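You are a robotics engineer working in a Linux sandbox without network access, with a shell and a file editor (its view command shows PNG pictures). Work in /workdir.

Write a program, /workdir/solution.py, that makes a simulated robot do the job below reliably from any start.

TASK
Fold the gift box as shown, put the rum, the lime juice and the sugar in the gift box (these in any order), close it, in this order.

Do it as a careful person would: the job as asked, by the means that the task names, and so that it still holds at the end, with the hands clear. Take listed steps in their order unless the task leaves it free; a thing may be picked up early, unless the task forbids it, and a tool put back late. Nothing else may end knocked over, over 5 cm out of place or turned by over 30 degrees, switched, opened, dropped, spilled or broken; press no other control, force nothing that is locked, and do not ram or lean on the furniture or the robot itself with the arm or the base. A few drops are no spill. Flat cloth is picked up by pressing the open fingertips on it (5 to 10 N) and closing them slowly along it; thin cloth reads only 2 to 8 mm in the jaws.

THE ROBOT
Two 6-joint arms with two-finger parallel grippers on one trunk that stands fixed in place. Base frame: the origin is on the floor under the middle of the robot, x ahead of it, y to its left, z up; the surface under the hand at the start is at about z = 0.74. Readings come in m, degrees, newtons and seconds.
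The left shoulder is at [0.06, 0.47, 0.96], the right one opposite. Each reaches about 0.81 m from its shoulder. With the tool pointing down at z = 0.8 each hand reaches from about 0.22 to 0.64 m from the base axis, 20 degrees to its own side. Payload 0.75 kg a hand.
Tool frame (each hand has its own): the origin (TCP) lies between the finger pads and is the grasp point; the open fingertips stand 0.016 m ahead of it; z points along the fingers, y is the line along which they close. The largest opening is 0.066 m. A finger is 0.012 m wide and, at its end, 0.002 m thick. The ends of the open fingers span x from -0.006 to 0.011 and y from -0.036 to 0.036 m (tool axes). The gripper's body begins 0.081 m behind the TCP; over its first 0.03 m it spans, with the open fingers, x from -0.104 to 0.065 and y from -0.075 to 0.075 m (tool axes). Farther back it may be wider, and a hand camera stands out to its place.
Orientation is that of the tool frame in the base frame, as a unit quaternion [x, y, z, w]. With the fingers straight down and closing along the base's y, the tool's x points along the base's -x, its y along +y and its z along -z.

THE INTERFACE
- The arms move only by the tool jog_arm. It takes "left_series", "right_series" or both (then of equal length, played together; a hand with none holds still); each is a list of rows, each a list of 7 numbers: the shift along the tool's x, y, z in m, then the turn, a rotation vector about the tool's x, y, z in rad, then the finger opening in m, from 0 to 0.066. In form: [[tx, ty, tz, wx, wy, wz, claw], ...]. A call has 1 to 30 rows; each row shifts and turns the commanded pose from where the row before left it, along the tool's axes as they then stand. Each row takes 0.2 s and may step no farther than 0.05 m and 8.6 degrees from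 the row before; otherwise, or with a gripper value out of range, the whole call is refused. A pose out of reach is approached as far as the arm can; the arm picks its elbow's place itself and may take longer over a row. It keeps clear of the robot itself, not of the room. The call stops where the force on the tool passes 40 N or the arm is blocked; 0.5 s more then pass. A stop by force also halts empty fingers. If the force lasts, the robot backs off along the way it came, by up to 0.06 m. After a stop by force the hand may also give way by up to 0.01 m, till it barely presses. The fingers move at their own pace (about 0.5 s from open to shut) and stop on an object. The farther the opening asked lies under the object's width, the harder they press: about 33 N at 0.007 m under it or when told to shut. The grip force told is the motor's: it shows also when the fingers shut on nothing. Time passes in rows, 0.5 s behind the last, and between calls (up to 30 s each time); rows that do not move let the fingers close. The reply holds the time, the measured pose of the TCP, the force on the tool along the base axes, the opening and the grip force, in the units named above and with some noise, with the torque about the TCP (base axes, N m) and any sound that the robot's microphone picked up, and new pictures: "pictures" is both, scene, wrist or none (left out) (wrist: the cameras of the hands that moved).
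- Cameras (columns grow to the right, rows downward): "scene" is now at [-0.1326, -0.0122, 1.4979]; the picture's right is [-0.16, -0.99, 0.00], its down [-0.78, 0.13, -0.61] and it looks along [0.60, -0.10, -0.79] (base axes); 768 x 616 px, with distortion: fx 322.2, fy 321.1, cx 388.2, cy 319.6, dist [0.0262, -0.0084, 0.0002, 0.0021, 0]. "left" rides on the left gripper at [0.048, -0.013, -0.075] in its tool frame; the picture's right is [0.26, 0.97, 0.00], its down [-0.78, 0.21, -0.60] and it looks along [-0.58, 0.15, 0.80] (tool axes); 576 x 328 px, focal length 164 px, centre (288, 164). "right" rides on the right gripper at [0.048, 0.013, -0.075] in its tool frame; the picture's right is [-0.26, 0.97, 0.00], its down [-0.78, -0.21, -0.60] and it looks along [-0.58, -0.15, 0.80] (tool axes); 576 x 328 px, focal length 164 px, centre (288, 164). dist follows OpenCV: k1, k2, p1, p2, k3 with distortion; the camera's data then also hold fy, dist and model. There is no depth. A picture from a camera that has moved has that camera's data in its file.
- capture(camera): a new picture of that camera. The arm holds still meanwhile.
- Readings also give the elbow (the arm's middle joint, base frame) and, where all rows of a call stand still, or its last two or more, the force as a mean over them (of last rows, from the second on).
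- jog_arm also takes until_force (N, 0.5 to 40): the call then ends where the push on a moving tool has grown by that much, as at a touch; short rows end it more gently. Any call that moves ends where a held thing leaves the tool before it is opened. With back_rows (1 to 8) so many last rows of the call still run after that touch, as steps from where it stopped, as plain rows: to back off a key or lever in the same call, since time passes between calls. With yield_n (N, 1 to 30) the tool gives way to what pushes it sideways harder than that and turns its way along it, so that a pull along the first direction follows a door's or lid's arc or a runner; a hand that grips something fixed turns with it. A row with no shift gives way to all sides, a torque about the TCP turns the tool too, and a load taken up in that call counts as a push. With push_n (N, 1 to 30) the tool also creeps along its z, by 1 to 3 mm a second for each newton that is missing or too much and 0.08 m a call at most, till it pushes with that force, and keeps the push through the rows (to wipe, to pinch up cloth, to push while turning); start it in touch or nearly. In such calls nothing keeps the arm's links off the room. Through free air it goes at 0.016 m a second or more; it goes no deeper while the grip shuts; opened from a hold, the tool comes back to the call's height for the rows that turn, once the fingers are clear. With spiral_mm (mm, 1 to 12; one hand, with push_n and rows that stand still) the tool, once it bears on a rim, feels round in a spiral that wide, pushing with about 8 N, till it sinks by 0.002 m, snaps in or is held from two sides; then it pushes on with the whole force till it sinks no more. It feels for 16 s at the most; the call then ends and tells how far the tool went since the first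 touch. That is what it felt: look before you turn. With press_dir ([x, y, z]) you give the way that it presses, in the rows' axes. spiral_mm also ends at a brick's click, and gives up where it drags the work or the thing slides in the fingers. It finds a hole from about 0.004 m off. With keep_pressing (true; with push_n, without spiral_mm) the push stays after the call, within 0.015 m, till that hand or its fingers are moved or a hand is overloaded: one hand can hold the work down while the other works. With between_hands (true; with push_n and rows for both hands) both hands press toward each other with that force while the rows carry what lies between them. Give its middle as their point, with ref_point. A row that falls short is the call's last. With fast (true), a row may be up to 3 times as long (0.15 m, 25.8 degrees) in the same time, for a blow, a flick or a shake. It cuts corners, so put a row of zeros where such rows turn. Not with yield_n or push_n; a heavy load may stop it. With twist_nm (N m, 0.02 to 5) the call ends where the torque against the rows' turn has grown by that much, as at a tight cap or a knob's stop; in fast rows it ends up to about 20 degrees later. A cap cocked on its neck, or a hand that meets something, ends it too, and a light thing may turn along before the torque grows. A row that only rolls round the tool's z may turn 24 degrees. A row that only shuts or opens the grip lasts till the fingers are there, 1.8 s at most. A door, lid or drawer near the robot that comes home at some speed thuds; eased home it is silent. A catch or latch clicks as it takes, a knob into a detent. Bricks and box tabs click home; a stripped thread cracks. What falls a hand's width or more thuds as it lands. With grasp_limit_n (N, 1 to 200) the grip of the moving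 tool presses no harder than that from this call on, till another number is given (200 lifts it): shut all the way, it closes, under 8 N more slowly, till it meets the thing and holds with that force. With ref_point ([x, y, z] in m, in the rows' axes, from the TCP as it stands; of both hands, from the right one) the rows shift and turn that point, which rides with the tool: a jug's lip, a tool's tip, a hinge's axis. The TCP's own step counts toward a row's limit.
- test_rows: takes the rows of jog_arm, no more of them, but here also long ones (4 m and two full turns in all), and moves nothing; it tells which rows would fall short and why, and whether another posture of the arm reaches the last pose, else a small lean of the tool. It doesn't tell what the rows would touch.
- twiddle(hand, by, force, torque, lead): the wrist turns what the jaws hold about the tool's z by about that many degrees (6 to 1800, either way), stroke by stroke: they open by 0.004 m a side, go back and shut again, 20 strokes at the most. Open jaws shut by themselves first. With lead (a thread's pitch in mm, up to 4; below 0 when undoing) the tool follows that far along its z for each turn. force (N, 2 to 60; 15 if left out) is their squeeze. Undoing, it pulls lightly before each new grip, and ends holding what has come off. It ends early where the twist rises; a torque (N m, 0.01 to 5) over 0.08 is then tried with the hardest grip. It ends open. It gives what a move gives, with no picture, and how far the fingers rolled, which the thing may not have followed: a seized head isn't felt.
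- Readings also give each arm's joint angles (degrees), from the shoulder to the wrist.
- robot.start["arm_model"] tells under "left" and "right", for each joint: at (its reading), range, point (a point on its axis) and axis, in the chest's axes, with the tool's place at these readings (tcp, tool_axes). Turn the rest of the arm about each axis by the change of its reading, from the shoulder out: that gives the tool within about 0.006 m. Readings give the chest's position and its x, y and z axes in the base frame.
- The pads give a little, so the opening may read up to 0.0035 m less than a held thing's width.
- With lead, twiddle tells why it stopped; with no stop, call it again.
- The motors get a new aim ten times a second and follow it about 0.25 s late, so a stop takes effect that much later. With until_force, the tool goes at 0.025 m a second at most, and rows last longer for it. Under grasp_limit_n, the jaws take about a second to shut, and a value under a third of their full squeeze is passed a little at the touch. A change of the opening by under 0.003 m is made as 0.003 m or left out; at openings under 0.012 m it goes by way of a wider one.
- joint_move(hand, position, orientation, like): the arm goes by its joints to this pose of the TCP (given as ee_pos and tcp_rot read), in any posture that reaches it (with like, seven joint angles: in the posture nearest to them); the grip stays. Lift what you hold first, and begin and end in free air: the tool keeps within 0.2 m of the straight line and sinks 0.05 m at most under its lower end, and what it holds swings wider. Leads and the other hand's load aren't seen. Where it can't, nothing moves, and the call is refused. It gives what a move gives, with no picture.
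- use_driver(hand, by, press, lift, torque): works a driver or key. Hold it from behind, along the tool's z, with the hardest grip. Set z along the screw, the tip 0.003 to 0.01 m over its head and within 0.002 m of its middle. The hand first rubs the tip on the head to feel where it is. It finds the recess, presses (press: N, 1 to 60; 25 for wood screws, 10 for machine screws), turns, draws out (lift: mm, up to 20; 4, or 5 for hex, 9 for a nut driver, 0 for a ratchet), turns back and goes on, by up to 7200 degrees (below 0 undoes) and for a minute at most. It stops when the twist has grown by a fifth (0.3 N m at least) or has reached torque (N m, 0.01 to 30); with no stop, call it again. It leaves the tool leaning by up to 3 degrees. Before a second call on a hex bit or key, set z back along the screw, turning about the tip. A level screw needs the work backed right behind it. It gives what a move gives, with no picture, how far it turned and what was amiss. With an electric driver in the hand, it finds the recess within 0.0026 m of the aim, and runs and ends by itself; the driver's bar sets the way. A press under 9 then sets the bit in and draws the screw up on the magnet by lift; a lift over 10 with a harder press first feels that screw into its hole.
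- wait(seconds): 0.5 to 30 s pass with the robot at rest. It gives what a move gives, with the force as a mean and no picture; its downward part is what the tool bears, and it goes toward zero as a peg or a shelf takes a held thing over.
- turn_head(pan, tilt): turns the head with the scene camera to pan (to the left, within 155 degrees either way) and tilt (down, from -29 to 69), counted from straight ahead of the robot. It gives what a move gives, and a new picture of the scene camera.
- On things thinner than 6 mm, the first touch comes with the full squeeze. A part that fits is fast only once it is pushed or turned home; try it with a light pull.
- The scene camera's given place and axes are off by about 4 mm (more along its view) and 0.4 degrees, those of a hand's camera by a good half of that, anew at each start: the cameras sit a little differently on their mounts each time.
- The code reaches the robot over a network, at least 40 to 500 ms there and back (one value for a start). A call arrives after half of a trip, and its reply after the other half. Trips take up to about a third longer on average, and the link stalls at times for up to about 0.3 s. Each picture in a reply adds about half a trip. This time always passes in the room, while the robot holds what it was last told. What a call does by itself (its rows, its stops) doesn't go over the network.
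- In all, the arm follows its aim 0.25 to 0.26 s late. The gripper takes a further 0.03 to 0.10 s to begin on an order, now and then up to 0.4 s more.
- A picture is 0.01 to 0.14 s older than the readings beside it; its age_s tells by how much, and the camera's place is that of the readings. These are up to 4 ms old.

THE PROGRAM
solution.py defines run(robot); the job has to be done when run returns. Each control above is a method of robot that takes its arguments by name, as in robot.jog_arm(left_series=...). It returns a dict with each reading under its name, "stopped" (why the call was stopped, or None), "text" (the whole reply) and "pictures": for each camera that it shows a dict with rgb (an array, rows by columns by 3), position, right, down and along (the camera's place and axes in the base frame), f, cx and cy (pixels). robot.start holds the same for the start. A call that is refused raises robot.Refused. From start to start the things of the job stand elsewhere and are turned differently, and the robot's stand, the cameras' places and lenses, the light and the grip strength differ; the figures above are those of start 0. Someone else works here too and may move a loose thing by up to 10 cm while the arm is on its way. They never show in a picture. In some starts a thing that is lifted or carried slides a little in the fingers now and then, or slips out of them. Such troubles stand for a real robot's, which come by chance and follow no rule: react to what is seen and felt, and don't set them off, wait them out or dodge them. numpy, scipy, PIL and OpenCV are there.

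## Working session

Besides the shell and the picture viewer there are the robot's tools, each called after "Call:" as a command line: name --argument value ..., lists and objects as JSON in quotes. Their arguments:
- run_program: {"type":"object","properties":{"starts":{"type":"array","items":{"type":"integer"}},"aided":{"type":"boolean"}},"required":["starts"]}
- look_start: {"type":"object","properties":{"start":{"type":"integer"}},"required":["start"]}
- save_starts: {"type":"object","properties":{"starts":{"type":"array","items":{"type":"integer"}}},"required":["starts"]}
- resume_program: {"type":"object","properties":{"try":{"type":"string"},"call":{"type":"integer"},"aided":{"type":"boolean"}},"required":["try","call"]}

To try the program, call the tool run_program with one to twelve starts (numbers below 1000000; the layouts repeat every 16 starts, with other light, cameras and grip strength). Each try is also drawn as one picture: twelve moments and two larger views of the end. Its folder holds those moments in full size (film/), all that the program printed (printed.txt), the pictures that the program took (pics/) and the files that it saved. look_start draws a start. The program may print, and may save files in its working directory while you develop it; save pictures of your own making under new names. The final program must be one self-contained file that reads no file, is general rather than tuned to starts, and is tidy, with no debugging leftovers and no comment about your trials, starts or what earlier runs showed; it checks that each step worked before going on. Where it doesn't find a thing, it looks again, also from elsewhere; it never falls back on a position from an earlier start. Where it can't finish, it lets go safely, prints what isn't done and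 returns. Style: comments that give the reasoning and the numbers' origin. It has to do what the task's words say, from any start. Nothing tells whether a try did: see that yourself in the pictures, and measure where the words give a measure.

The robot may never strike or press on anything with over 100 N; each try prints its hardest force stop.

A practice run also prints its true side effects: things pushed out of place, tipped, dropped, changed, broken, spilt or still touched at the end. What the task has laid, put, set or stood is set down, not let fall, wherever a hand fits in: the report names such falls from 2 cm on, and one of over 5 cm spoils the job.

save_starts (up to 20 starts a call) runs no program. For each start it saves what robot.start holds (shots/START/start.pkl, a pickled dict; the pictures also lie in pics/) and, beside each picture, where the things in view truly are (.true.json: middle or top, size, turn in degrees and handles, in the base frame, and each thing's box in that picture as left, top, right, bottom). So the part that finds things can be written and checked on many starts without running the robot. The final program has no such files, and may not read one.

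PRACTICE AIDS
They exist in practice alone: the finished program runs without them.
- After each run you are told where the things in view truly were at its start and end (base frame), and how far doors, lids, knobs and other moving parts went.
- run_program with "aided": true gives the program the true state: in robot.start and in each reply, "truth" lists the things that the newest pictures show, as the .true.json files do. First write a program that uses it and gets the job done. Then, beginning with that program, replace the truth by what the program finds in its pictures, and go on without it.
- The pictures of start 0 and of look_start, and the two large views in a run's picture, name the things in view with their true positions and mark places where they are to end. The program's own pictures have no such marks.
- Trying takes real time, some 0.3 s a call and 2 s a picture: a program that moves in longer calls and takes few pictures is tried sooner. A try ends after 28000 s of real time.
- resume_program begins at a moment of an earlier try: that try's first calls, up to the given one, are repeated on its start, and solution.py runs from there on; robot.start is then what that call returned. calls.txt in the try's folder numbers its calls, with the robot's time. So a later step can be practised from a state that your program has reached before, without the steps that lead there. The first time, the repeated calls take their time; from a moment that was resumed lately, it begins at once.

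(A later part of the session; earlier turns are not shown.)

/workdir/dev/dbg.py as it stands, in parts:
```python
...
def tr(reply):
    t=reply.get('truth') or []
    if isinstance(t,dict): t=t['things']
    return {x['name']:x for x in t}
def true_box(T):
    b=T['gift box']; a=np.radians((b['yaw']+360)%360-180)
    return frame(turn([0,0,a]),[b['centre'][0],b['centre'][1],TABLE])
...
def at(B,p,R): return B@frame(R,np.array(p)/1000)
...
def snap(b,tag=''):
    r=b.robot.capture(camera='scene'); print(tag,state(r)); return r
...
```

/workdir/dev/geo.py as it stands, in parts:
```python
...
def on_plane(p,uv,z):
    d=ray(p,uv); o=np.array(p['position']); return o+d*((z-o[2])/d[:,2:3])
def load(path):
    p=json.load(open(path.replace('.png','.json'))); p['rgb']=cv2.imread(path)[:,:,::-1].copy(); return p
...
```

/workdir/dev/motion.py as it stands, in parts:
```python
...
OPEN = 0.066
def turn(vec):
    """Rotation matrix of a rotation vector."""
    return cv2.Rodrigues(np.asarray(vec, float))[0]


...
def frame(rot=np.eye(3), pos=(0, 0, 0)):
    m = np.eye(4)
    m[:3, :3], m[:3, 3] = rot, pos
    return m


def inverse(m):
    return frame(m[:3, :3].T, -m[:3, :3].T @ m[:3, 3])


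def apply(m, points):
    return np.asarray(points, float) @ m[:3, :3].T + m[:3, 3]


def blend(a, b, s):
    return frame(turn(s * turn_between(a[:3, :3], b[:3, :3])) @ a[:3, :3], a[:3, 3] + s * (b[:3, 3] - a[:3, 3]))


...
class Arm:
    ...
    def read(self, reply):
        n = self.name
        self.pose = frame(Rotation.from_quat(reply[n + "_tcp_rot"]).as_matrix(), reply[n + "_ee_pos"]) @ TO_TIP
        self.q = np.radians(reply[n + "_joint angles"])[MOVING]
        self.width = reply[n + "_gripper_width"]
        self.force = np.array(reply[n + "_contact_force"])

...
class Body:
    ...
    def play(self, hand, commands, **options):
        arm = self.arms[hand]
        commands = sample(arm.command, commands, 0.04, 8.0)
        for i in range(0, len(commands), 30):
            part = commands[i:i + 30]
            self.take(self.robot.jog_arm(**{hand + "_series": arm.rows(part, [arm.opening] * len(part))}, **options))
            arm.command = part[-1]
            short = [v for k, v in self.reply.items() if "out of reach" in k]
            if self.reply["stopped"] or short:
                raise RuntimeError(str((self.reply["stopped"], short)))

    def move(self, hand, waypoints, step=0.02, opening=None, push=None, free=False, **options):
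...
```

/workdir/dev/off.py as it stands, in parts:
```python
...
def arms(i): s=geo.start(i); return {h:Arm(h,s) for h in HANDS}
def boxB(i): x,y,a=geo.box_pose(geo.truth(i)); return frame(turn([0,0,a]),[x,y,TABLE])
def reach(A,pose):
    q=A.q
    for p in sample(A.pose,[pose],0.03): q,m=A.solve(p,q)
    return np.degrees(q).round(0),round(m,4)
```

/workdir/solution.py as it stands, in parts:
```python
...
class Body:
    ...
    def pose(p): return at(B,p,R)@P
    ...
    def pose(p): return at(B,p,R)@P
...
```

```bash
cd /workdir && cat dev/dbg.py dev/exp.py dev/run.py dev/off.py dev/geo.py dev/sheet.py dev/mk.sh
```

```text
np.set_printoptions(precision=1,suppress=True,linewidth=200)
SHORT={'front wall':'FW','wall top':'WT','inner wall':'IW','left front ear':'LFE','right front ear':'RFE','left back ear':'LBE','right back ear':'RBE','lid flap':'FL','left side':'LS','right side':'RS','left lid wing':'LW','right lid wing':'RW','lid':'LID','back wall':'BW'}
def tr(reply):
    t=reply.get('truth') or []
    if isinstance(t,dict): t=t['things']
    return {x['name']:x for x in t}
def true_box(T):
    b=T['gift box']; a=np.radians((b['yaw']+360)%360-180)
    return frame(turn([0,0,a]),[b['centre'][0],b['centre'][1],TABLE])
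def state(reply):
    T=tr(reply); b=T.get('gift box',{})
    return 'box %s %s t%s '%(b.get('centre'),b.get('yaw'),b.get('tilt'))+' '.join('%s%d'%(s,T['gift box '+n]['now']) for n,s in SHORT.items() if 'gift box '+n in T and abs(T['gift box '+n]['now'])>0.5)
def tool(lean_u,lean_v,az):
    """orientation: wrist leans by these degrees toward +u, +v; tool y (closing) points toward azimuth az"""
    z=-unit([np.tan(np.radians(lean_u)),np.tan(np.radians(lean_v)),1])
    y=np.array([np.cos(np.radians(az)),np.sin(np.radians(az)),0]); y=unit(y-z*(y@z))
    return np.c_[np.cross(y,z),y,z]
def at(B,p,R): return B@frame(R,np.array(p)/1000)
def show(b,h,B,tag=''):
    a=b.arms[h]; print(tag,h[0],'aim',apply(inverse(B),a.aim[:3,3])*1000,'is',apply(inverse(B),a.pose[:3,3])*1000,'F',a.force@B[:3,:3],'q',np.degrees(a.q).round(0).astype(int))
def snap(b,tag=''):
    r=b.robot.capture(camera='scene'); print(tag,state(r)); return r
def raw(b,h,d,n=3,**kw):
    a=b.arms[h]; goal=a.command.copy(); goal[:3,3]+=np.array(d)/1000
    cs=[blend(a.command,goal,(i+1)/n) for i in range(n)]
    b.take(b.robot.jog_arm(**{h+'_series':a.rows(cs,[a.opening]*n)},**kw)); a.command=goal; a.aim=a.aim.copy(); a.aim[:3,3]+=np.array(d)/1000
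    if b.reply['stopped']: print(b.reply['stopped'])
def ang(b,name,B,h):
    T=tr(b.robot.capture(camera='scene')); a=b.arms[h]
    if 'gift box '+name[0] not in T: T.update(tr(b.robot.capture(camera=h)))
    print('   ',apply(inverse(B),a.pose[:3,3])*1000,'F',a.force@B[:3,:3],'e',np.degrees(a.solve(a.command,a.q)[0]-a.solve(a.pose,a.q)[0])[[0,1,2,4]],'box',apply(inverse(B),T['gift box']['centre'])[:2]*1000 if 'gift box' in T else None,[T.get('gift box '+n,{}).get('now') for n in name])

UP=np.array([0,0,1.])
def corner_tool(out,side,s,phi=16,psi=12,lam=10):
    """side: +1 if tool y points outward; s: which end of the tip (tool x sign) is low and leads"""
    out=np.array(out,float); y=side*out; z=-UP; x=np.cross(y,z); c=s*x
    R=np.c_[x,y,z]
    R=turn(np.cross(UP,out)*np.radians(phi))@R
    R=turn(np.cross(UP,c)*np.radians(lam))@R
    R=turn(np.cross(c,-out)*np.radians(psi))@R
    return R
def send(b,h,goal,rows):
    A=b.arms[h]; cs=[blend(A.command,goal,(i+1)/rows) for i in range(rows)]
    b.take(b.robot.jog_arm(**{h+'_series':A.rows(cs,[A.opening]*rows)})); A.command=goal
    short = [v for k, v in b.reply.items() if "out of reach" in k]
    if b.reply['stopped'] or short: raise RuntimeError(str((b.reply['stopped'],short)))
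def lift(b,h,B,hinge,out,width,side,s,w,name,N=6,upto=45,alpha=0.6,verbose=1,**kw):
    A=b.arms[h]; out=np.array(out,float); hinge=np.array(hinge,float); up=UP; lat=np.cross(up,out)
    R=corner_tool(out,side,s,**kw); P=frame(pos=[-s*0.0055,-side*w/2,0])
    def pose(p): return at(B,p,R)@P
    def where(): return apply(inverse(B),(A.pose@inverse(P))[:3,3])*1000
    def angle():
        T=tr(b.robot.capture(camera=h))
        return [T.get('gift box '+n,{}).get('now') for n in name]
    e=hinge+out*(width+10)
    b.move(h,[pose(e+50*up)],opening=w,free=True); b.move(h,[pose(e+14*up)],0.015,free=True)
    b.move(h,[pose(e-4*up)],0.004); p=where()
    W=B[:3,:3]
    b.press(h,W@(-3*up)); 
    b.move(h,[pose(p-out*14)],0.002,push=W@(-3*up-2*out))
    b.press(h,W@(-N*out-3*up)); p=where(); print(name,N,kw,p,end='')
    c=p-out*width
    def arc(t,r): return c+r*(out*np.cos(np.radians(t))+up*np.sin(np.radians(t)))
    def polar(q): d=q-c; return np.array([np.degrees(np.arctan2(d@up,d@out)),np.hypot(d@up,d@out)])
    extra=0; last=0; best=()
    for i in range(60):
        t,r=polar(where())
        if t>upto or r<width-4: break
        here=A.pose; q=A.solve(here,A.q)[0]; jac=A.forward(q)[1]
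        n=out*np.cos(np.radians(t))+up*np.sin(np.radians(t)); tang=np.cross(n,lat)
        dq=np.linalg.solve(jac,np.r_[W@tang*0.002,0,0,0])
        way=np.clip(dq/np.radians(0.05),-1,1)
        share=np.full(6,alpha); share[1]=1
        ee=A.friction[:,0]+jac[:3].T@(W@(-N*n))/STIFFNESS+dq+way*share*A.friction[:,1]
        ee[1]+=extra*way[1]
        tw=jac@ee; send(b,h,frame(turn(tw[3:])@here[:3,:3],here[:3,3]+tw[:3]),6 if i==0 else 2)
        got=(A.solve(A.pose,A.q)[0]-q)[1]*way[1]
        extra+=np.clip(0.7*(abs(dq[1])-got),-np.radians(0.3),np.radians(0.15))*abs(way[1])
        if polar(where())[1]>=width-1.5: best=(polar(where()),round((where()-p)@lat,1),np.degrees(A.solve(A.command,A.q)[0]-A.solve(A.pose,A.q)[0])[[0,1,2,4]].round(2).tolist(),round(A.width*1000,1))
        if verbose and (polar(where())[0]-last>verbose or polar(where())[1]<width-5):
            last=polar(where())[0]
            print('  ',polar(where()),'%.1f'%((where()-p)@lat),np.degrees(A.solve(A.command,A.q)[0]-A.solve(A.pose,A.q)[0])[[0,1,2,4]].round(2).tolist(),'%.1f'%(A.width*1000),*angle())
    print('  end',i,polar(where()),*angle(),'last good',*best,end='')
    A.aim=A.pose.copy(); t,r=polar(where())
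    b.move(h,[pose(arc(t,width+20))],0.005)
    b.move(h,[pose(arc(t,width+20)+30*up)]); print('  rest',*angle())
    return pose,arc
def flick(b,h,B,hinge,out,width,side,s,w,name,N=6,upto=30,alpha=0.8,step=3,**kw):
    A=b.arms[h]; out=np.array(out,float); hinge=np.array(hinge,float); up=UP; lat=np.cross(up,out)
    R=corner_tool(out,side,s,**kw); P=frame(pos=[-s*0.0055,-side*w/2,0])
    def pose(p): return at(B,p,R)@P
    def where(): return apply(inverse(B),(A.pose@inverse(P))[:3,3])*1000
    def angle():
        T=tr(b.robot.capture(camera=h))
        return [T.get('gift box '+n,{}).get('now') for n in name]
    e=hinge+out*(width+10)
    b.move(h,[pose(e+40*up)],opening=w,free=True); b.move(h,[pose(e+14*up)],0.015,free=True)
    b.move(h,[pose(e-4*up)],0.004); p=where()
    W=B[:3,:3]
    b.press(h,W@(-3*up)); 
    b.move(h,[pose(p-out*14)],0.002,push=W@(-3*up-2*out))
    b.press(h,W@(-N*out-3*up)); p=where(); print(N,alpha,step,kw,p,end=' ')
    c=p-out*width
    def arc(t,r): return c+r*(out*np.cos(np.radians(t))+up*np.sin(np.radians(t)))
    def polar(q): d=q-c; return np.array([np.degrees(np.arctan2(d@up,d@out)),np.hypot(d@up,d@out)])
    def commands(degs,extra):
        t0=polar(where())[0]; here=A.pose; q=A.solve(here,A.q)[0]; cs=[]
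        for d in degs:
            t=t0+d; n=out*np.cos(np.radians(t))+up*np.sin(np.radians(t))
            goal=frame(pos=W@(arc(t,width)-arc(t0,width))/1000)@here
            q=A.solve(goal,q)[0]; jac=A.forward(q)[1]
            dq=np.linalg.solve(jac,np.r_[W@np.cross(n,lat)*0.002,0,0,0])
            way=np.clip(dq/np.radians(0.05),-1,1)
            share=np.full(6,alpha); share[1]=1
            ee=A.friction[:,0]+jac[:3].T@(W@(-N*n))/STIFFNESS+way*share*A.friction[:,1]
            ee[1]+=extra*way[1]
            tw=jac@ee; cs.append(frame(turn(tw[3:])@goal[:3,:3],goal[:3,3]+tw[:3]))
        return cs
    extra=0
    for i in range(8):
        z=where()[2]; send(b,h,commands([2],extra)[0],6 if i==0 else 2)
        if where()[2]-z>0.9 and i: break
        extra+=np.radians(0.15)
    print('i',i,polar(where()),'w%.1f'%(A.width*1000),end=' ')
    t0=polar(where())[0]
    b.play(h,commands(np.arange(2+step,upto-t0+step,step),extra))
    a=angle(); print('end',polar(where()),'%.1f'%((where()-p)@lat),'w%.1f'%(A.width*1000),*a,end=' ')
    A.aim=A.pose.copy(); t,r=polar(where())
    b.move(h,[pose(arc(t,width+20))],0.005)
    b.move(h,[pose(arc(t,width+20)+10*up)]); a=angle(); print('rest',*a)
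    return pose,arc,a
def scoop(b,h,B,hinge,out,width,side,s,w,name,N=5,rise=28,run=35,step=0.003,**kw):
    A=b.arms[h]; out=np.array(out,float); hinge=np.array(hinge,float); up=UP; lat=np.cross(up,out)
    R=corner_tool(out,side,s,**kw); P=frame(pos=[-s*0.0055,-side*w/2,0])
    def pose(p): return at(B,p,R)@P
    def where(): return apply(inverse(B),(A.pose@inverse(P))[:3,3])*1000
    def angle():
        T=tr(b.robot.capture(camera=h))
        return [T.get('gift box '+n,{}).get('now') for n in name], (apply(inverse(B),T['gift box']['centre'])[:2]*1000,T['gift box']['yaw']) if 'gift box' in T else None
    e=hinge+out*(width+8)
    b.move(h,[pose(e+40*up)],opening=w,free=True); b.move(h,[pose(e+14*up)],0.015,free=True)
    b.move(h,[pose(e-4*up)],0.004); p=where()
    W=B[:3,:3]
    b.press(h,W@(-3*up)); 
    b.move(h,[pose(p-out*12)],0.002,push=W@(-3*up-N*out)); q=where(); print(N,rise,run,kw,q,'w%.1f'%(A.width*1000),end=' ')
    b.move(h,[pose(p-out*(12+run)+up*rise)],step,push=W@(-N*out))
    a,box=angle(); print('end',where(),'w%.1f'%(A.width*1000),*a,box,end=' ')
    A.aim=A.pose.copy(); q=where()
    b.move(h,[pose(q+25*out+10*up)],0.005)
    a,box=angle(); print('rest',*a)
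    return pose,a
def run(robot):
    b=Body(robot); B=true_box(tr(robot.start)); L=b.arms['left']; I=np.eye(4)
    RH=tool(0,-38,170)
    b.move('left',[frame(pos=[-0.05,.15,0])@L.aim],free=True)
    b.move('right',[at(B,[10,-10,60],RH)],opening=0,free=True); b.move('right',[at(B,[10,-10,20],RH)],free=True)
    b.move('right',[at(B,[10,-10,3],RH)],0.005)
    b.press('right',[0,0,-15])
    for s,kw in ((-1,dict(N=6)),(-1,dict(N=11)),(1,dict(N=6,psi=20)),(-1,dict(N=6,phi=3,psi=8,lam=5)),(-1,dict(N=6,phi=-5,psi=8,lam=5)),(-1,dict(N=6,phi=10,psi=0,lam=3)),(-1,dict(N=6,phi=32))):
        B=true_box(tr(robot.capture(camera='scene')))
        pose,arc=lift(b,'left',B,[-91.5,10,0],[-1,0,0],53,-1,s,0.0 if kw.get('phi',9)<0 and 0 else 0.03,['right side'],verbose=0,upto=30,**kw)
import sys; sys.path.insert(0,'/workdir/dev')
exec(open('/workdir/dev/motion.py').read()); exec(open('/workdir/dev/dbg.py').read()); exec(open('/workdir/dev/exp.py').read())
import geo
def arms(i): s=geo.start(i); return {h:Arm(h,s) for h in HANDS}
def boxB(i): x,y,a=geo.box_pose(geo.truth(i)); return frame(turn([0,0,a]),[x,y,TABLE])
def reach(A,pose):
    q=A.q
    for p in sample(A.pose,[pose],0.03): q,m=A.solve(p,q)
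    return np.degrees(q).round(0),round(m,4)
import numpy as np, cv2, json, pickle
from scipy.spatial.transform import Rotation as Rot
def cam_R(p): 
    R=np.array([p['right'],p['down'],p['along']],float)
    u,s,vt=np.linalg.svd(R); return u@vt
def cam_K(p): return np.array([[p['f'],0,p['cx']],[0,p.get('fy',p['f']),p['cy']],[0,0,1.]])
def project(p,X):
    X=np.asarray(X,float); c=(X-np.array(p['position']))@cam_R(p).T
    x,y=c[...,0]/c[...,2],c[...,1]/c[...,2]
    if 'dist' in p:
        k1,k2,p1,p2,k3=p['dist']; r2=x*x+y*y; f=1+r2*(k1+r2*(k2+r2*k3))
        x,y=x*f+2*p1*x*y+p2*(r2+2*x*x), y*f+p1*(r2+2*y*y)+2*p2*x*y
    return np.stack([p['f']*x+p['cx'],p.get('fy',p['f'])*y+p['cy']],-1)
def ray(p,uv):
    uv=np.asarray(uv,float).reshape(-1,1,2)
    n=cv2.undistortPoints(uv,cam_K(p),np.array(p.get('dist',np.zeros(5)),float)).reshape(-1,2)
    return np.c_[n,np.ones(len(n))]@cam_R(p)
def on_plane(p,uv,z):
    d=ray(p,uv); o=np.array(p['position']); return o+d*((z-o[2])/d[:,2:3])
def load(path):
    p=json.load(open(path.replace('.png','.json'))); p['rgb']=cv2.imread(path)[:,:,::-1].copy(); return p
def truth(i):
    T={}
    for c in ['left','right','scene']:
        for t in json.load(open(f'/workdir/shots/{i}/pics/000_{c}.true.json'))['things']: T[t['name']]=t
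    return T
def box_pose(T):
    b=T['gift box']
    if 'gift box front wall' in T and 'gift box lid' in T:
        d=np.array(T['gift box front wall']['centre'][:2])-np.array(T['gift box lid']['centre'][:2]); a=np.arctan2(d[1],d[0])-np.pi/2
    else: a=np.radians((b['yaw']+360)%360-180)
    return np.array([b['centre'][0],b['centre'][1],a])
def start(i): return pickle.load(open(f'/workdir/shots/{i}/start.pkl','rb'))
import sys,glob,re
from PIL import Image,ImageDraw
# usage: sheet.py run pattern cols [scale] [crop]   run: number or 'last'
runs=sorted(glob.glob('/workdir/runs/*'))
d=runs[-1] if sys.argv[1]=='last' else [r for r in runs if r.split('/')[-1].startswith(sys.argv[1])][0]
fs=[f for f in sorted(glob.glob(d+'/pics/*.png')+glob.glob(d+'/*.png')+glob.glob(d+'/*.jpg')) if re.search(sys.argv[2],f.split('/')[-1])]
cols=int(sys.argv[3]); sc=float(sys.argv[4]) if len(sys.argv)>4 else 1
ims=[]
for f in fs:
    im=Image.open(f).convert('RGB')
    if re.search(r'_(left|right).png',f): im=im.rotate(180)
    if len(sys.argv)>5: im=im.crop(tuple(map(int,sys.argv[5].split(','))))
    elif '_scene' in f: im=im.crop((180,200,600,440)).resize((576,328),Image.LANCZOS)
    im=im.resize((int(im.width*sc),int(im.height*sc)),Image.LANCZOS)
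    ImageDraw.Draw(im).text((3,3),f.split('/')[-1][:-4],fill=(255,0,0),font_size=16); ims.append(im)
w=max(i.width for i in ims);h=max(i.height for i in ims)
W=Image.new('RGB',(w*cols,h*((len(ims)+cols-1)//cols)))
for k,im in enumerate(ims): W.paste(im,(w*(k%cols),h*(k//cols)))
W.save('/tmp/a.png'); print(d,len(ims),W.size)
cd /workdir; cat dev/motion.py dev/dbg.py dev/exp.py dev/run.py > solution.py; python3 -c "import ast;ast.parse(open('solution.py').read())"
```

View /workdir/start0/pics/000_scene.png

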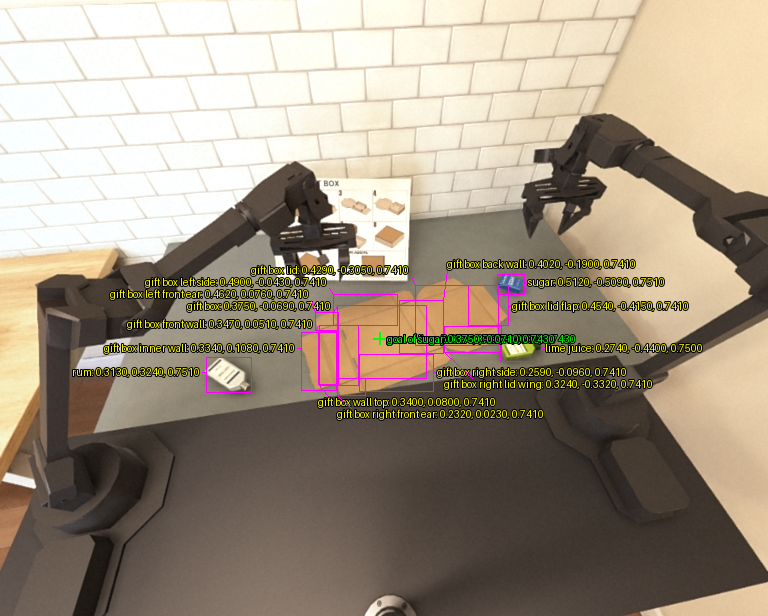

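```bash
cd /workdir && cp dev/exp.py dev/exp_old.py && cat > dev/exp.py <<'EOF'

UP=np.array([0,0,1.])
def corner_tool(out,side,s,phi=16,psi=12,lam=10):
    """side: +1 if tool y points outward; s: which end of the tip (tool x sign) is low and leads"""
    out=np.array(out,float); y=side*out; z=-UP; x=np.cross(y,z); c=s*x
    R=np.c_[x,y,z]
    R=turn(np.cross(UP,c)*np.radians(lam))@R
    R=turn(np.cross(c,-out)*np.radians(psi))@R
    R=turn(np.cross(UP,out)*np.radians(phi))@R
    return R
def angles(b,h,names):
    T=tr(b.robot.capture(camera=h))
    return [T.get('gift box '+n,{}).get('now') for n in names]
def pinch_lift(b,h,B,hinge,out,width,side,names,N=6,down=12,upto=45,psi=2,lam=3,s=-1,inside=5):
    A=b.arms[h]; out=np.array(out,float); hinge=np.array(hinge,float); W=B[:3,:3]
    def where(): return apply(inverse(B),A.pose[:3,3])*1000
    def R(phi): return corner_tool(out,side,s,phi,psi,lam)
    mid=hinge+out*(33-inside)
    b.move(h,[at(B,mid+50*UP,R(10))],opening=OPEN,free=True,grasp_limit_n=200); b.move(h,[at(B,mid+18*UP,R(10))],0.015,free=True)
    b.move(h,[at(B,mid+2*UP,R(10))],0.004,push=[0,0,-5]); 
    log=[]
    for phi in np.arange(10,-6,-1.5):
        b.move(h,[at(B,mid+0*UP,R(phi))]*2,push=[0,0,-6])
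        y=(inverse(B)@A.pose)[:3,1]*side
        log.append((phi,-np.degrees(np.arcsin(y[2])),where()[2]))
    log=np.array(log); print(log.T.round(2))
    k=np.argmin(log[:,2]); phi=log[k,0]+0.7
    b.move(h,[at(B,mid,R(phi+1))]*2,push=[0,0,-6])
    b.move(h,[at(B,mid,R(phi))]*2,push=[0,0,-down]); print('set',phi,where(),A.force,A.width); angles(b,h,names)
    b.move(h,[A.aim]*5,opening=0,push=[0,0,-down],grasp_limit_n=N); print('shut',where(),A.force,A.width,b.reply[h+'_grasp_force'],angles(b,h,names))
    pivot=where()-out*A.width*500; pivot[2]=0; arm=A.width*500
    for t in np.arange(5,upto+1,5):
        r=np.radians(t)
        b.move(h,[blend(A.aim,at(B,pivot+arm*(out*np.cos(r)+UP*np.sin(r)),R(phi-t)),f) for f in (.33,.67,1)],push=[0,0,-down])
        print(t,where(),A.force,round(A.width*1000,1),b.reply[h+'_grasp_force'],angles(b,h,names))
        if A.width<0.035: break
    b.move(h,[A.aim]*3,opening=OPEN,push=[0,0,-down])
    b.move(h,[frame(pos=[0,0,0.06])@A.aim]); print('rest',angles(b,h,names))
EOF
cat > dev/run.py <<'EOF'
def run(robot):
    b=Body(robot); B=true_box(tr(robot.start)); L=b.arms['left']
    b.move('left',[frame(pos=[-0.05,.25,0])@L.aim],free=True)
    pinch_lift(b,'right',B,[-91.5,-20,0],[-1,0,0],53,-1,['right side'])
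    snap(b)
EOF
sh dev/mk.sh; python3 - <<'EOF'
exec(open('/workdir/dev/off.py').read())
A=arms(0)['right']; B=boxB(0)
for side in (1,-1):
  for t in (10,-40): print(side,t,reach(A,at(B,[-119,-20,0],corner_tool([-1,0,0],side,-1,t,2,3))))
EOF
```

```text
1 10 (array([ 65.,  31., 110., -17.,  36., -22.]), np.float64(0.0))
1 -40 (array([ 50.,  55.,  72.,  20.,  89., -59.]), np.float64(0.0))
-1 10 (array([ 63.,  29., 114., -12.,  28., 148.]), np.float64(0.0))
-1 -40 (array([ 48.,  53.,  77.,  24.,  84., 114.]), np.float64(0.0))
```

```bash
cd /workdir && sed -i "s/53,-1,\['right side'\]/53,1,['right side']/" dev/run.py && sh dev/mk.sh
```

```text
(no output)
```

Call:
run_program --starts '[0]' --aided true

```text
start 0: the program crashed; ended at 10 s after 3 calls; force stops 0; side effects: none; picture: runs/031_start0/film.png
truly, at the start (base frame, m): gift box middle [0.375, -0.069, 0.741], turned -167.0 degrees; rum middle [0.313, 0.324, 0.751], turned 140.0 degrees; gift box inside top [0.375, -0.071, 0.743], turned -167.0 degrees; lime juice middle [0.274, -0.44, 0.75], turned -178.0 degrees; sugar middle [0.512, -0.509, 0.751], turned -35.0 degrees; gift box front wall middle [0.347, 0.051, 0.741], turned to -0.0 degrees (shut 90.0, open 0.0); gift box wall top middle [0.34, 0.08, 0.741], turned to -0.0 degrees (shut 90.0, open 0.0); gift box inner wall middle [0.334, 0.108, 0.741], turned to -0.0 degrees (shut 90.0, open 0.0); gift box left front ear middle [0.462, 0.076, 0.741], turned to -0.0 degrees (shut 90.0, open 0.0); gift box right front ear middle [0.232, 0.023, 0.741], turned to -0.0 degrees (shut 90.0, open 0.0); gift box lid flap middle [0.454, -0.415, 0.741], turned to 0.0 degrees (shut 90.0, open 0.0); gift box left side middle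 [0.49, -0.043, 0.741], turned to 0.0 degrees (shut 90.0, open 0.0); gift box right side middle [0.259, -0.096, 0.741], turned to 0.0 degrees (shut 90.0, open 0.0); gift box right lid wing middle [0.324, -0.332, 0.741], turned to 0.0 degrees (shut 90.0, open 0.0); gift box lid middle [0.429, -0.305, 0.741], turned to 0.0 degrees (shut 90.0, open 0.0); gift box back wall middle [0.402, -0.19, 0.741], turned to -0.0 degrees (shut 90.0, open 0.0)
truly, at the end (base frame, m): gift box middle [0.375, -0.069, 0.741], turned -167.0 degrees; rum middle [0.313, 0.324, 0.751], turned 140.0 degrees; gift box inside top [0.375, -0.071, 0.743], turned -167.0 degrees; lime juice middle [0.274, -0.44, 0.75], turned -178.0 degrees; sugar middle [0.512, -0.509, 0.751], turned -35.0 degrees; gift box right side middle [0.259, -0.096, 0.741], turned to 0.0 degrees (shut 90.0, open 0.0); gift box right back ear middle [0.287, -0.215, 0.741], turned to 0.0 degrees (shut 90.0, open 0.0); gift box right front ear middle [0.232, 0.023, 0.741], turned to -0.0 degrees (shut 90.0, open 0.0); gift box back wall middle [0.402, -0.19, 0.741], turned to -0.0 degrees (shut 90.0, open 0.0); gift box front wall middle [0.347, 0.051, 0.741], turned to -0.0 degrees (shut 90.0, open 0.0); gift box wall top middle [0.34, 0.08, 0.741], turned to -0.0 degrees (shut 90.0, open 0.0); gift box right lid wing middle [0.324, -0.332, 0.741], turned to 0.0 degrees (shut 90.0, open 0.0); gift box inner wall middle [0.334, 0.108, 0.741], turned to -0.0 degrees (shut 90.0, open 0.0); gift box left side middle [0.49, -0.043, 0.741], turned to 0.0 degrees (shut 90.0, open 0.0); gift box lid middle [0.429, -0.305, 0.741], turned to 0.0 degrees (shut 90.0, open 0.0); gift box left back ear middle [0.517, -0.162, 0.741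], turned to 0.0 degrees (shut 90.0, open 0.0)
truly, parts that move: gift box front wall turns from 90 (shut) to 0 (open) degrees: -0 at the start, -0 to -0 on the way, -0 at the end; gift box wall top turns from 90 (shut) to 0 (open) degrees: -0 at the start, -0 to -0 on the way, -0 at the end; gift box inner wall turns from 90 (shut) to 0 (open) degrees: -0 at the start, -0 to -0 on the way, -0 at the end; gift box left front ear turns from 90 (shut) to 0 (open) degrees: -0 at the start, -0 to -0 on the way, -0 at the end; gift box right front ear turns from 90 (shut) to 0 (open) degrees: -0 at the start, -0 to -0 on the way, -0 at the end; gift box lid flap turns from 90 (shut) to 0 (open) degrees: 0 at the start, 0 to 0 on the way, 0 at the end; gift box left side turns from 90 (shut) to 0 (open) degrees: 0 at the start, 0 to 0 on the way, 0 at the end; gift box right side turns from 90 (shut) to 0 (open) degrees: 0 at the start, 0 to 0 on the way, 0 at the end
Traceback (most recent call last):
  File "solution.py", line 271, in run
    pinch_lift(b,'right',B,[-91.5,-20,0],[-1,0,0],53,1,['right side'])
    ~~~~~~~~~~^^^^^^^^^^^^^^^^^^^^^^^^^^^^^^^^^^^^^^^^^^^^^^^^^^^^^^^^
  File "solution.py", line 248, in pinch_lift
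    b.move(h,[at(B,mid+50*UP,R(10))],opening=OPEN,free=True,grasp_limit_n=200); b.move(h,[at(B,mid+18*UP,R(10))],0.015,free=True)
                                                                                ~~~~~~^^^^^^^^^^^^^^^^^^^^^^^^^^^^^^^^^^^^^^^^^^^
  File "solution.py", line 183, in move
    self.play(hand, commands, **options)
    ~~~~~~~~~^^^^^^^^^^^^^^^^^^^^^^^^^^^
  File "solution.py", line 172, in play
    raise RuntimeError(str((self.reply["stopped"], short)))
RuntimeError: (None, ["row 3 (row 3: the arm would meet the robot's body; short by 0.007 m and 0.0 degrees)"])
```

```bash
cd /workdir && python3 - <<'EOF'
exec(open('/workdir/dev/off.py').read())
A=arms(0)['right']; B=boxB(0)
for side in (1,-1):
  for t in (10,-40): print(side,t,reach(A,at(B,[119,-65,0],corner_tool([1,0,0],side,-1,t,2,3))))
A=arms(7)['left']; B=boxB(7)
for side in (1,-1):
  for t in (10,-40): print(side,t,reach(A,at(B,[-119,0,0],corner_tool([-1,0,0],side,-1,t,2,3))))
for side in (1,-1):
  for t in (10,-40): print(side,t,reach(A,at(B,[0,182,0],corner_tool([0,1,0],side,-1,t,2,3))))
EOF
cat > dev/run.py <<'EOF'
def run(robot):
    b=Body(robot); B=true_box(tr(robot.start)); L=b.arms['left']
    pinch_lift(b,'left',B,[-91.5,0,0],[-1,0,0],53,-1,['right side'])
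    snap(b)
EOF
sh dev/mk.sh
```

```text
1 10 (array([ 37.,  70.,  22.,   7.,  92., 116.]), np.float64(0.0564))
1 -40 (array([ 46.,  45.,  95., -77.,  18., 175.]), np.float64(0.2592))
-1 10 (array([ 39.,  70.,   2.,   2., 113., -66.]), np.float64(0.1447))
-1 -40 (array([ 48.,  46.,  91., -69.,  26.,   4.]), np.float64(0.0))
1 10 (array([ 49.,  28., 116.,  -5.,  26., 121.]), np.float64(0.0))
1 -40 (array([ 40.,  57.,  68.,  16.,  93., 104.]), np.float64(0.0))
-1 10 (array([ 52.,  30., 113., -15.,  31., -43.]), np.float64(0.0))
-1 -40 (array([ 42.,  58.,  65.,  11.,  96., -70.]), np.float64(0.0))
1 10 (array([ 17.,  44.,  83.,  12.,  57., -12.]), np.float64(0.0))
1 -40 (array([ 37.,  53.,  75., -39.,  73.,  35.]), np.float64(0.0))
-1 10 (array([ 16.,  41.,  90.,  14.,  47., 170.]), np.float64(0.0))
-1 -40 (array([ 37.,  50.,  82., -44.,  66., 175.]), np.float64(0.6459))
```

Call:
run_program --starts '[7]' --aided true

```text
start 7: the program crashed; ended at 38 s after 24 calls; force stops 0; side effects: kit box right side is still touched; picture: runs/032_start7/film.png
truly, at the start (base frame, m): gift box middle [0.445, 0.128, 0.741], turned 160.0 degrees; rum middle [0.425, 0.418, 0.751], turned 18.0 degrees; gift box inside top [0.445, 0.126, 0.743], turned 160.0 degrees; lime juice middle [0.71, -0.382, 0.75], turned 52.0 degrees; sugar middle [0.423, -0.338, 0.751], turned 54.0 degrees; gift box right side middle [0.334, 0.168, 0.741], turned to 0.0 degrees (shut 90.0, open 0.0); gift box right front ear middle [0.376, 0.283, 0.741], turned to -0.0 degrees (shut 90.0, open 0.0); gift box front wall middle [0.487, 0.244, 0.741], turned to -0.0 degrees (shut 90.0, open 0.0); gift box lid flap middle [0.324, -0.206, 0.741], turned to 0.0 degrees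 (shut 90.0, open 0.0); gift box lid middle [0.363, -0.099, 0.741], turned to 0.0 degrees (shut 90.0, open 0.0); gift box right back ear middle [0.293, 0.053, 0.741], turned to 0.0 degrees (shut 90.0, open 0.0); gift box wall top middle [0.497, 0.272, 0.741], turned to -0.0 degrees (shut 90.0, open 0.0); gift box right lid wing middle [0.26, -0.066, 0.741], turned to 0.0 degrees (shut 90.0, open 0.0); gift box back wall middle [0.403, 0.012, 0.741], turned to -0.0 degrees (shut 90.0, open 0.0); gift box inner wall middle [0.507, 0.299, 0.741], turned to -0.0 degrees (shut 90.0, open 0.0); gift box left lid wing middle [0.463, -0.139, 0.741], turned to 0.0 degrees (shut 90.0, open 0.0)
truly, at the end (base frame, m): gift box middle [0.458, 0.121, 0.741], turned 161.0 degrees; rum middle [0.425, 0.419, 0.751], turned 16.0 degrees; gift box inside top [0.458, 0.119, 0.743], turned 161.0 degrees; lime juice middle [0.71, -0.382, 0.75], turned 52.0 degrees; sugar middle [0.423, -0.338, 0.751], turned 54.0 degrees; gift box right side middle [0.346, 0.159, 0.741], turned to 0.0 degrees (shut 90.0, open 0.0); gift box right front ear middle [0.387, 0.275, 0.742], turned to 0.1 degrees (shut 90.0, open 0.0); gift box right back ear middle [0.306, 0.044, 0.742], turned to 0.2 degrees (shut 90.0, open 0.0); gift box front wall middle [0.499, 0.237, 0.742], turned to 0.0 degrees (shut 90.0, open 0.0); gift box back wall middle [0.418, 0.004, 0.742], turned to 0.0 degrees (shut 90.0, open 0.0); gift box wall top middle [0.508, 0.265, 0.742], turned to 0.0 degrees (shut 90.0, open 0.0); gift box inner wall middle [0.518, 0.293, 0.742], turned to 0.0 degrees (shut 90.0, open 0.0); gift box right lid wing middle [0.276, -0.075, 0.742], turned to 0.1 degrees (shut 90.0, open 0.0); gift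 box left side middle [0.57, 0.082, 0.742], turned to -0.0 degrees (shut 90.0, open 0.0); gift box lid flap middle [0.342, -0.214, 0.742], turned to 0.0 degrees (shut 90.0, open 0.0); gift box lid middle [0.379, -0.107, 0.742], turned to -0.0 degrees (shut 90.0, open 0.0)
truly, parts that move: gift box right side turns from 90 (shut) to 0 (open) degrees: 0 at the start, 0 to 0.1 on the way, 0 at the end; gift box right front ear turns from 90 (shut) to 0 (open) degrees: -0 at the start, -0 to 0.1 on the way, 0.1 at the end; gift box front wall turns from 90 (shut) to 0 (open) degrees: -0 at the start, -0 to -0 on the way, 0 at the end; gift box lid flap turns from 90 (shut) to 0 (open) degrees: 0 at the start, 0 to 0 on the way, 0 at the end; gift box lid turns from 90 (shut) to 0 (open) degrees: 0 at the start, 0 to 0 on the way, -0 at the end; gift box right back ear turns from 90 (shut) to 0 (open) degrees: 0 at the start, 0 to 0.2 on the way, 0.2 at the end; gift box wall top turns from 90 (shut) to 0 (open) degrees: -0 at the start, -0 to -0 on the way, 0 at the end; gift box right lid wing turns from 90 (shut) to 0 (open) degrees: 0 at the start, 0 to 0.1 on the way, 0.1 at the end
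[[10.   8.5  7.   5.5  4.   2.5  1.  -0.5 -2.  -3.5 -5. ]
 [ 9.6  7.9  6.   4.6  3.7  2.1  0.7 -0.5 -2.1 -3.1 -4.7]
 [ 4.3  2.8  1.6  0.6  0.7  1.3  2.1  2.5  3.3  3.9  4.3]]
set 6.2 [-119.9   -0.3    1.5] [-7.3  5.3 23.3] 0.0658
shut [-124.1   -0.8    0.6] [-9.1  4.5 32.1] 0.0563 4.0 [0.1]
5 [-120.4    0.3    1.4] [-1.2  2.5 15.4] 46.1 2.0 [0.0]
10 [-119.1    1.5    2.6] [-0.8  4.5 14.6] 31.7 1.8 [0.0]
Traceback (most recent call last):
  File "solution.py", line 270, in run
    pinch_lift(b,'left',B,[-91.5,0,0],[-1,0,0],53,-1,['right side'])
    ~~~~~~~~~~^^^^^^^^^^^^^^^^^^^^^^^^^^^^^^^^^^^^^^^^^^^^^^^^^^^^^^
  File "solution.py", line 266, in pinch_lift
    b.move(h,[A.aim]*3,opening=OPEN,push=[0,0,-down])
    ~~~~~~^^^^^^^^^^^^^^^^^^^^^^^^^^^^^^^^^^^^^^^^^^^
  File "solution.py", line 183, in move
    self.play(hand, commands, **options)
    ~~~~~~~~~^^^^^^^^^^^^^^^^^^^^^^^^^^^
  File "solution.py", line 172, in play
    raise RuntimeError(str((self.reply["stopped"], short)))
RuntimeError: (None, ["row 1 (row 1: the arm can't take that pose from this posture; short by 0.0 m and 3.0 degrees)"])
```

```bash
cd /workdir && ls runs/032_start7/pics; python3 dev/sheet.py 032 '_left' 2 1.0
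```

```text
000_left.json
000_left.png
000_right.json
000_right.png
000_scene.json
000_scene.png
021_left.json
021_left.png
024_left.json
024_left.png
026_left.json
026_left.png
028_left.json
028_left.png
/workdir/runs/032_start7 5 (1152, 984)
```

View /tmp/a.png

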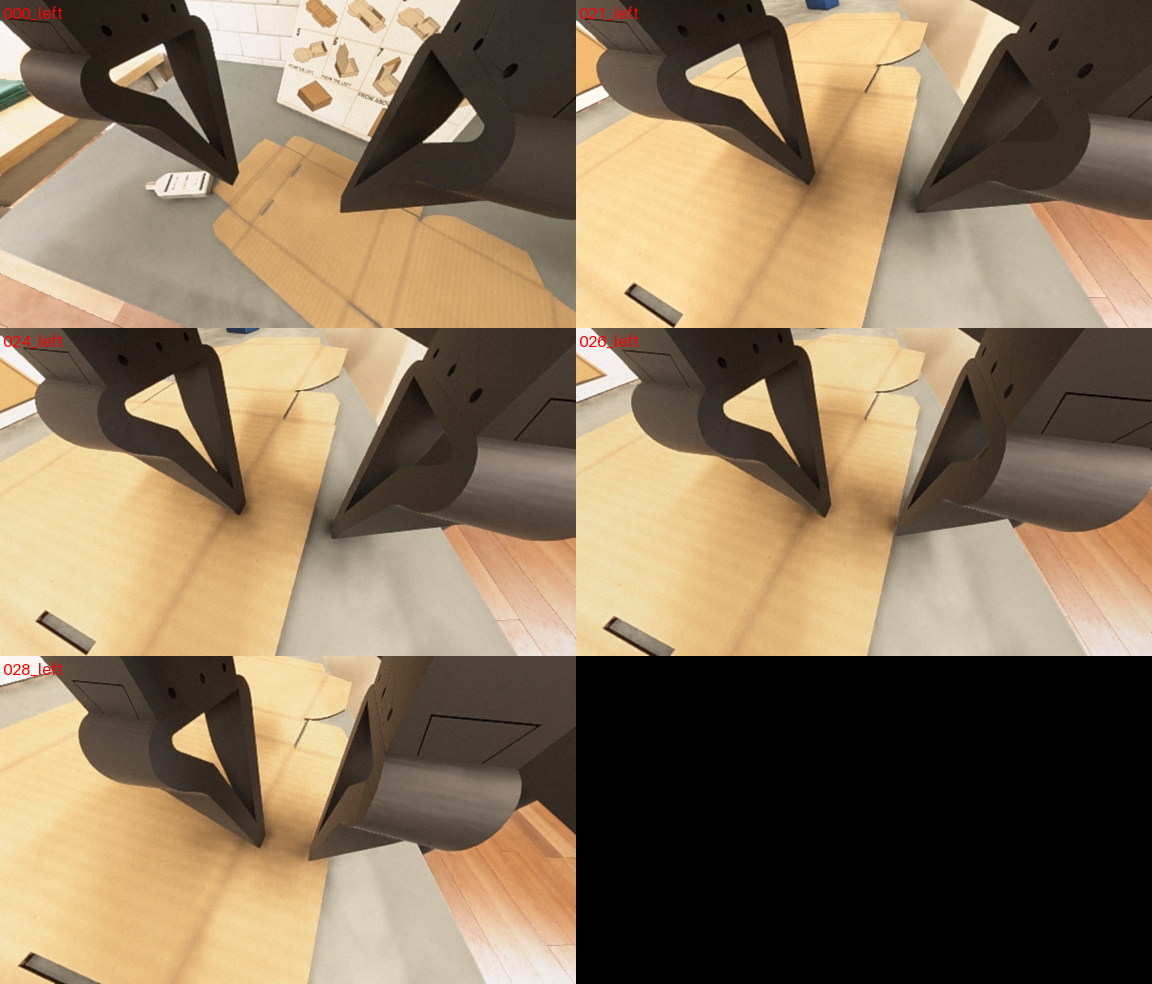

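```bash
cd /workdir && python3 - <<'EOF'
import sys; sys.path.insert(0,'dev')
from geo import *
np.set_printoptions(precision=3,suppress=True)
p=load('runs/032_start7/pics/021_left.png')
def up(x,y): return [575-x,327-y]
print(on_plane(p,[up(1042-576,210),up(1110-576,327)],0.74), on_plane(p,[up(913-576,100),up(862-576,327)],0.743))
p=load('runs/032_start7/pics/000_left.png')
print(on_plane(p,[up(0,252),up(185,327),up(130,100),up(60,180)],0.74))
EOF
python3 - <<'EOF'
from PIL import Image
W=Image.new('RGB',(576*3,328*4))
for k,i in enumerate([0,1,5,6,11,12]):
    for j,h in enumerate(['left','right']):
        im=Image.open(f'/workdir/shots/{i}/pics/000_{h}.png').rotate(180); n=2*k+j
        W.paste(im,(576*(n%3),328*(n//3)))
W.save('/tmp/a.png')
EOF
```

```text
[[0.241 0.191 0.74 ]
 [0.246 0.235 0.74 ]] [[0.285 0.088 0.743]
 [0.336 0.232 0.743]]
[[0.252 0.646 0.74 ]
 [0.253 0.284 0.74 ]
 [0.676 0.791 0.74 ]
 [0.385 0.695 0.74 ]]
```

View /tmp/a.png

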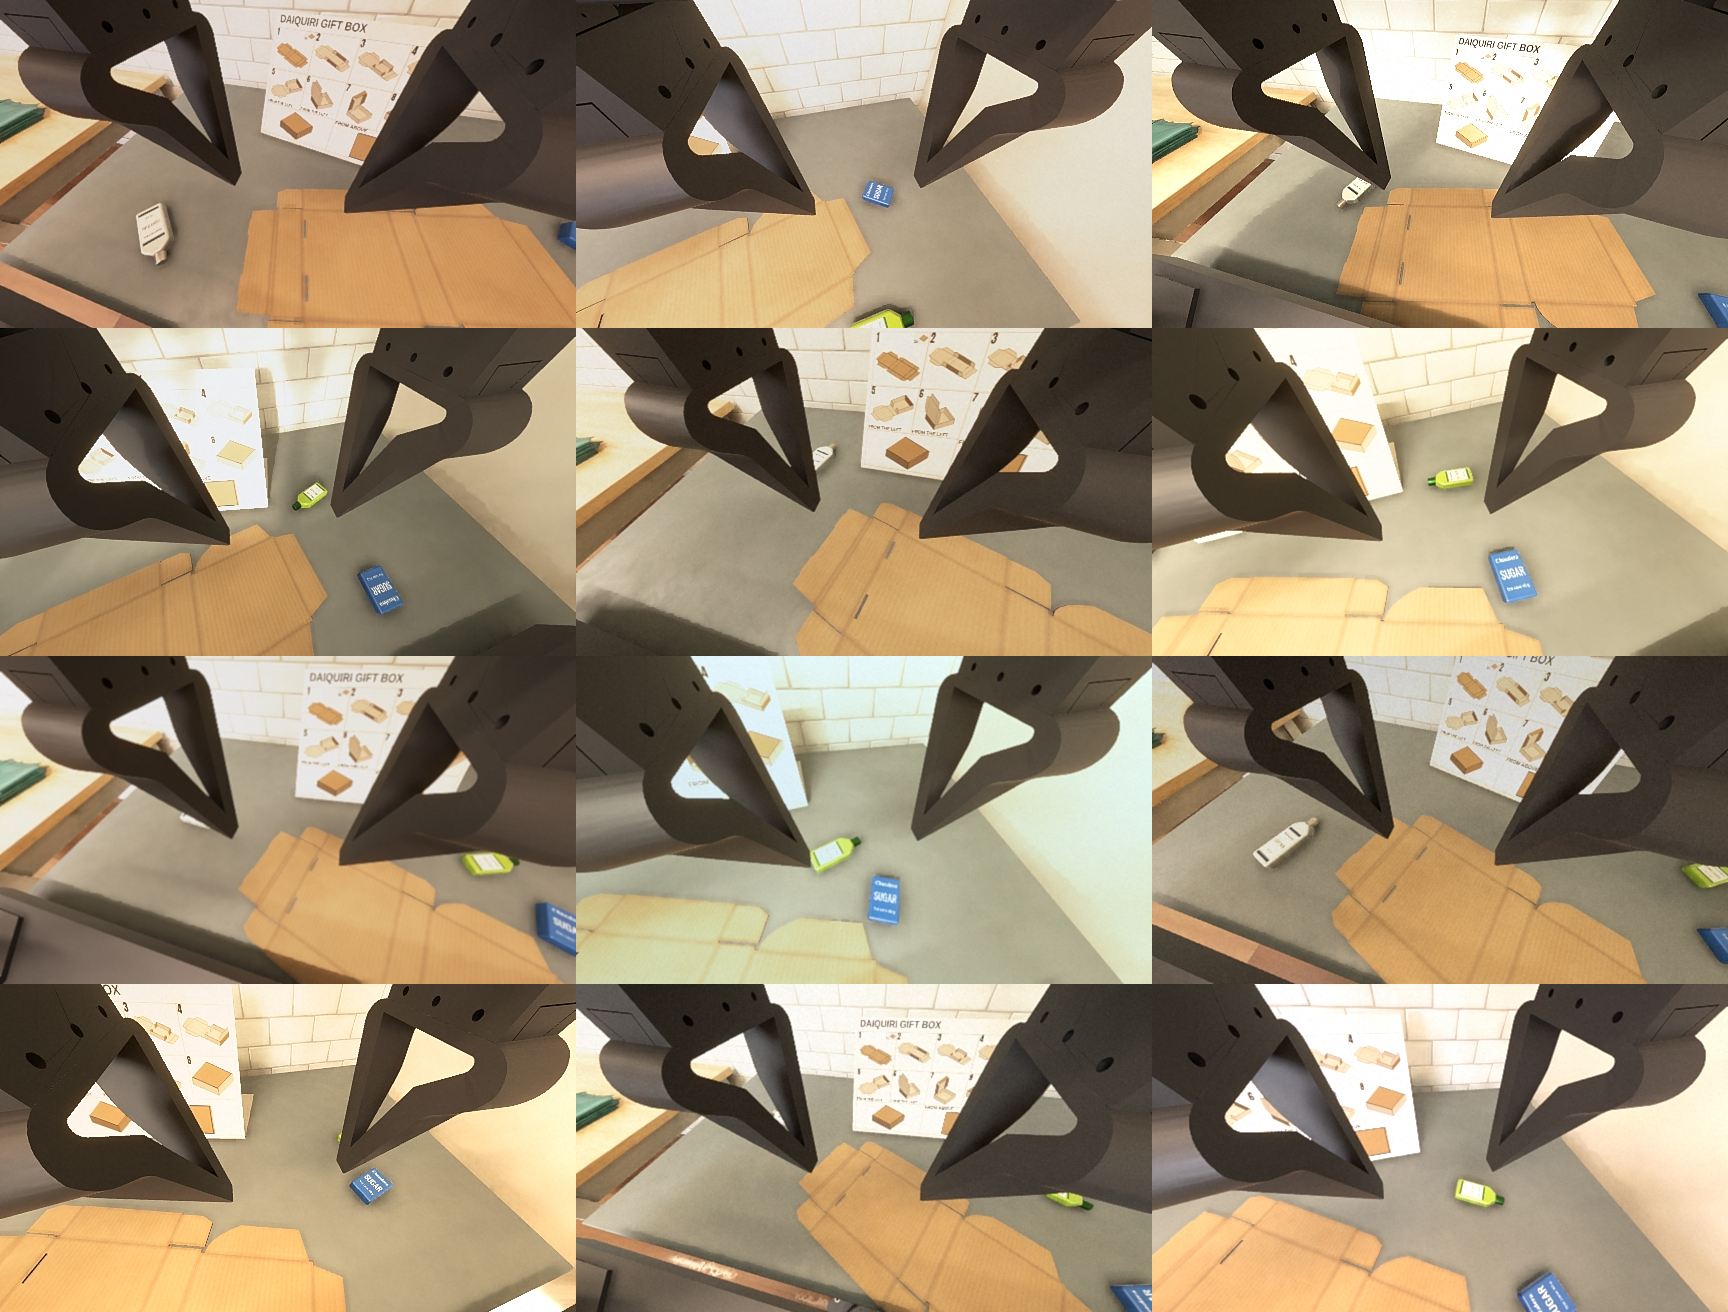

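```bash
cd /workdir && python3 - <<'EOF'
import re
s=open('dev/exp.py').read()
s=s[:s.index('def pinch_lift')]+'''def pinch_lift(b,h,B,hinge,out,width,side,names,N=6,down=10,upto=45,psi=2,lam=3,s=-1,inside=5,past=0.7,verbose=1):
    A=b.arms[h]; out=np.array(out,float); hinge=np.array(hinge,float); W=B[:3,:3]
    def where(): return apply(inverse(B),A.pose[:3,3])*1000
    def R(phi): return corner_tool(out,side,s,phi,psi,lam)
    w=width+inside
    mid=hinge+out*(width+8-w/2)
    b.move(h,[at(B,mid+50*UP,R(10))],opening=w/1000,free=True,grasp_limit_n=200); b.move(h,[at(B,mid+18*UP,R(10))],0.015,free=True)
    b.move(h,[at(B,mid+2*UP,R(10))],0.004,push=[0,0,-4]); 
    log=[]
    for phi in np.arange(10,-6,-1.5):
        b.move(h,[at(B,mid+0*UP,R(phi))]*2,push=[0,0,-5])
        y=(inverse(B)@A.pose)[:3,1]*side
        log.append((phi,-np.degrees(np.arcsin(y[2])),where()[2]))
        if log[-1][2]>min(l[2] for l in log)+1.2: break
    log=np.array(log); sl=np.radians(1)*w/2
    cost=lambda p: np.var(log[:,2]-sl*np.abs(log[:,1]-p))
    phi0=min(np.arange(-6,10,0.1),key=cost); z0=np.mean(log[:,2]-sl*np.abs(log[:,1]-phi0)); print('vertex %.1f z %.1f rms %.2f'%(phi0,z0,cost(phi0)**.5))
    mid[2]=z0
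    b.move(h,[at(B,mid+UP,R(phi0+4))]*2,push=[0,0,-2])
    mid=mid-out*16
    b.move(h,[at(B,mid+UP,R(phi0+4))],0.003,push=W@(-2*UP-out)); print('slid',where(),A.force,A.width)
    p=where(); mid[:2]=p[:2]; phi=phi0-past
    b.move(h,[at(B,mid,R(f)) for f in np.linspace(phi0+4,phi,4)],push=[0,0,-down]); 
    y=(inverse(B)@A.pose)[:3,1]*side; print('set',-np.degrees(np.arcsin(y[2])),where(),A.force,A.width); angles(b,h,names)
    b.move(h,[A.aim]*8,opening=0,push=[0,0,-down],grasp_limit_n=N); print('shut',where(),A.force,A.width,b.reply[h+'_grasp_force'],angles(b,h,names))
    pivot=where()-out*A.width*500; pivot[2]=z0; arm=A.width*500
    for t in np.arange(5,upto+1,5):
        r=np.radians(t)
        b.move(h,[blend(A.aim,at(B,pivot+arm*(out*np.cos(r)+UP*np.sin(r)),R(phi-t)),f) for f in (.33,.67,1)],push=[0,0,-down])
        if verbose or t==upto or A.width<0.035: print(t,where(),A.force,round(A.width*1000,1),b.reply[h+'_grasp_force'],angles(b,h,names))
        if A.width<0.035: break
    b.move(h,[A.aim]*3,opening=OPEN,push=[0,0,-down],grasp_limit_n=200)
    b.move(h,[frame(pos=[0,0,0.06])@A.aim]); print('rest',angles(b,h,names))
'''
open('dev/exp.py','w').write(s)
m=open('dev/motion.py').read()
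m=m.replace('''            if self.reply["stopped"] or short:
                raise RuntimeError(str((self.reply["stopped"], short)))''','''            if short:
                print(short)
            if self.reply["stopped"]:
                raise RuntimeError(str((self.reply["stopped"], short)))''')
open('dev/motion.py','w').write(m)
EOF
sh dev/mk.sh
```

```text
(no output)
```

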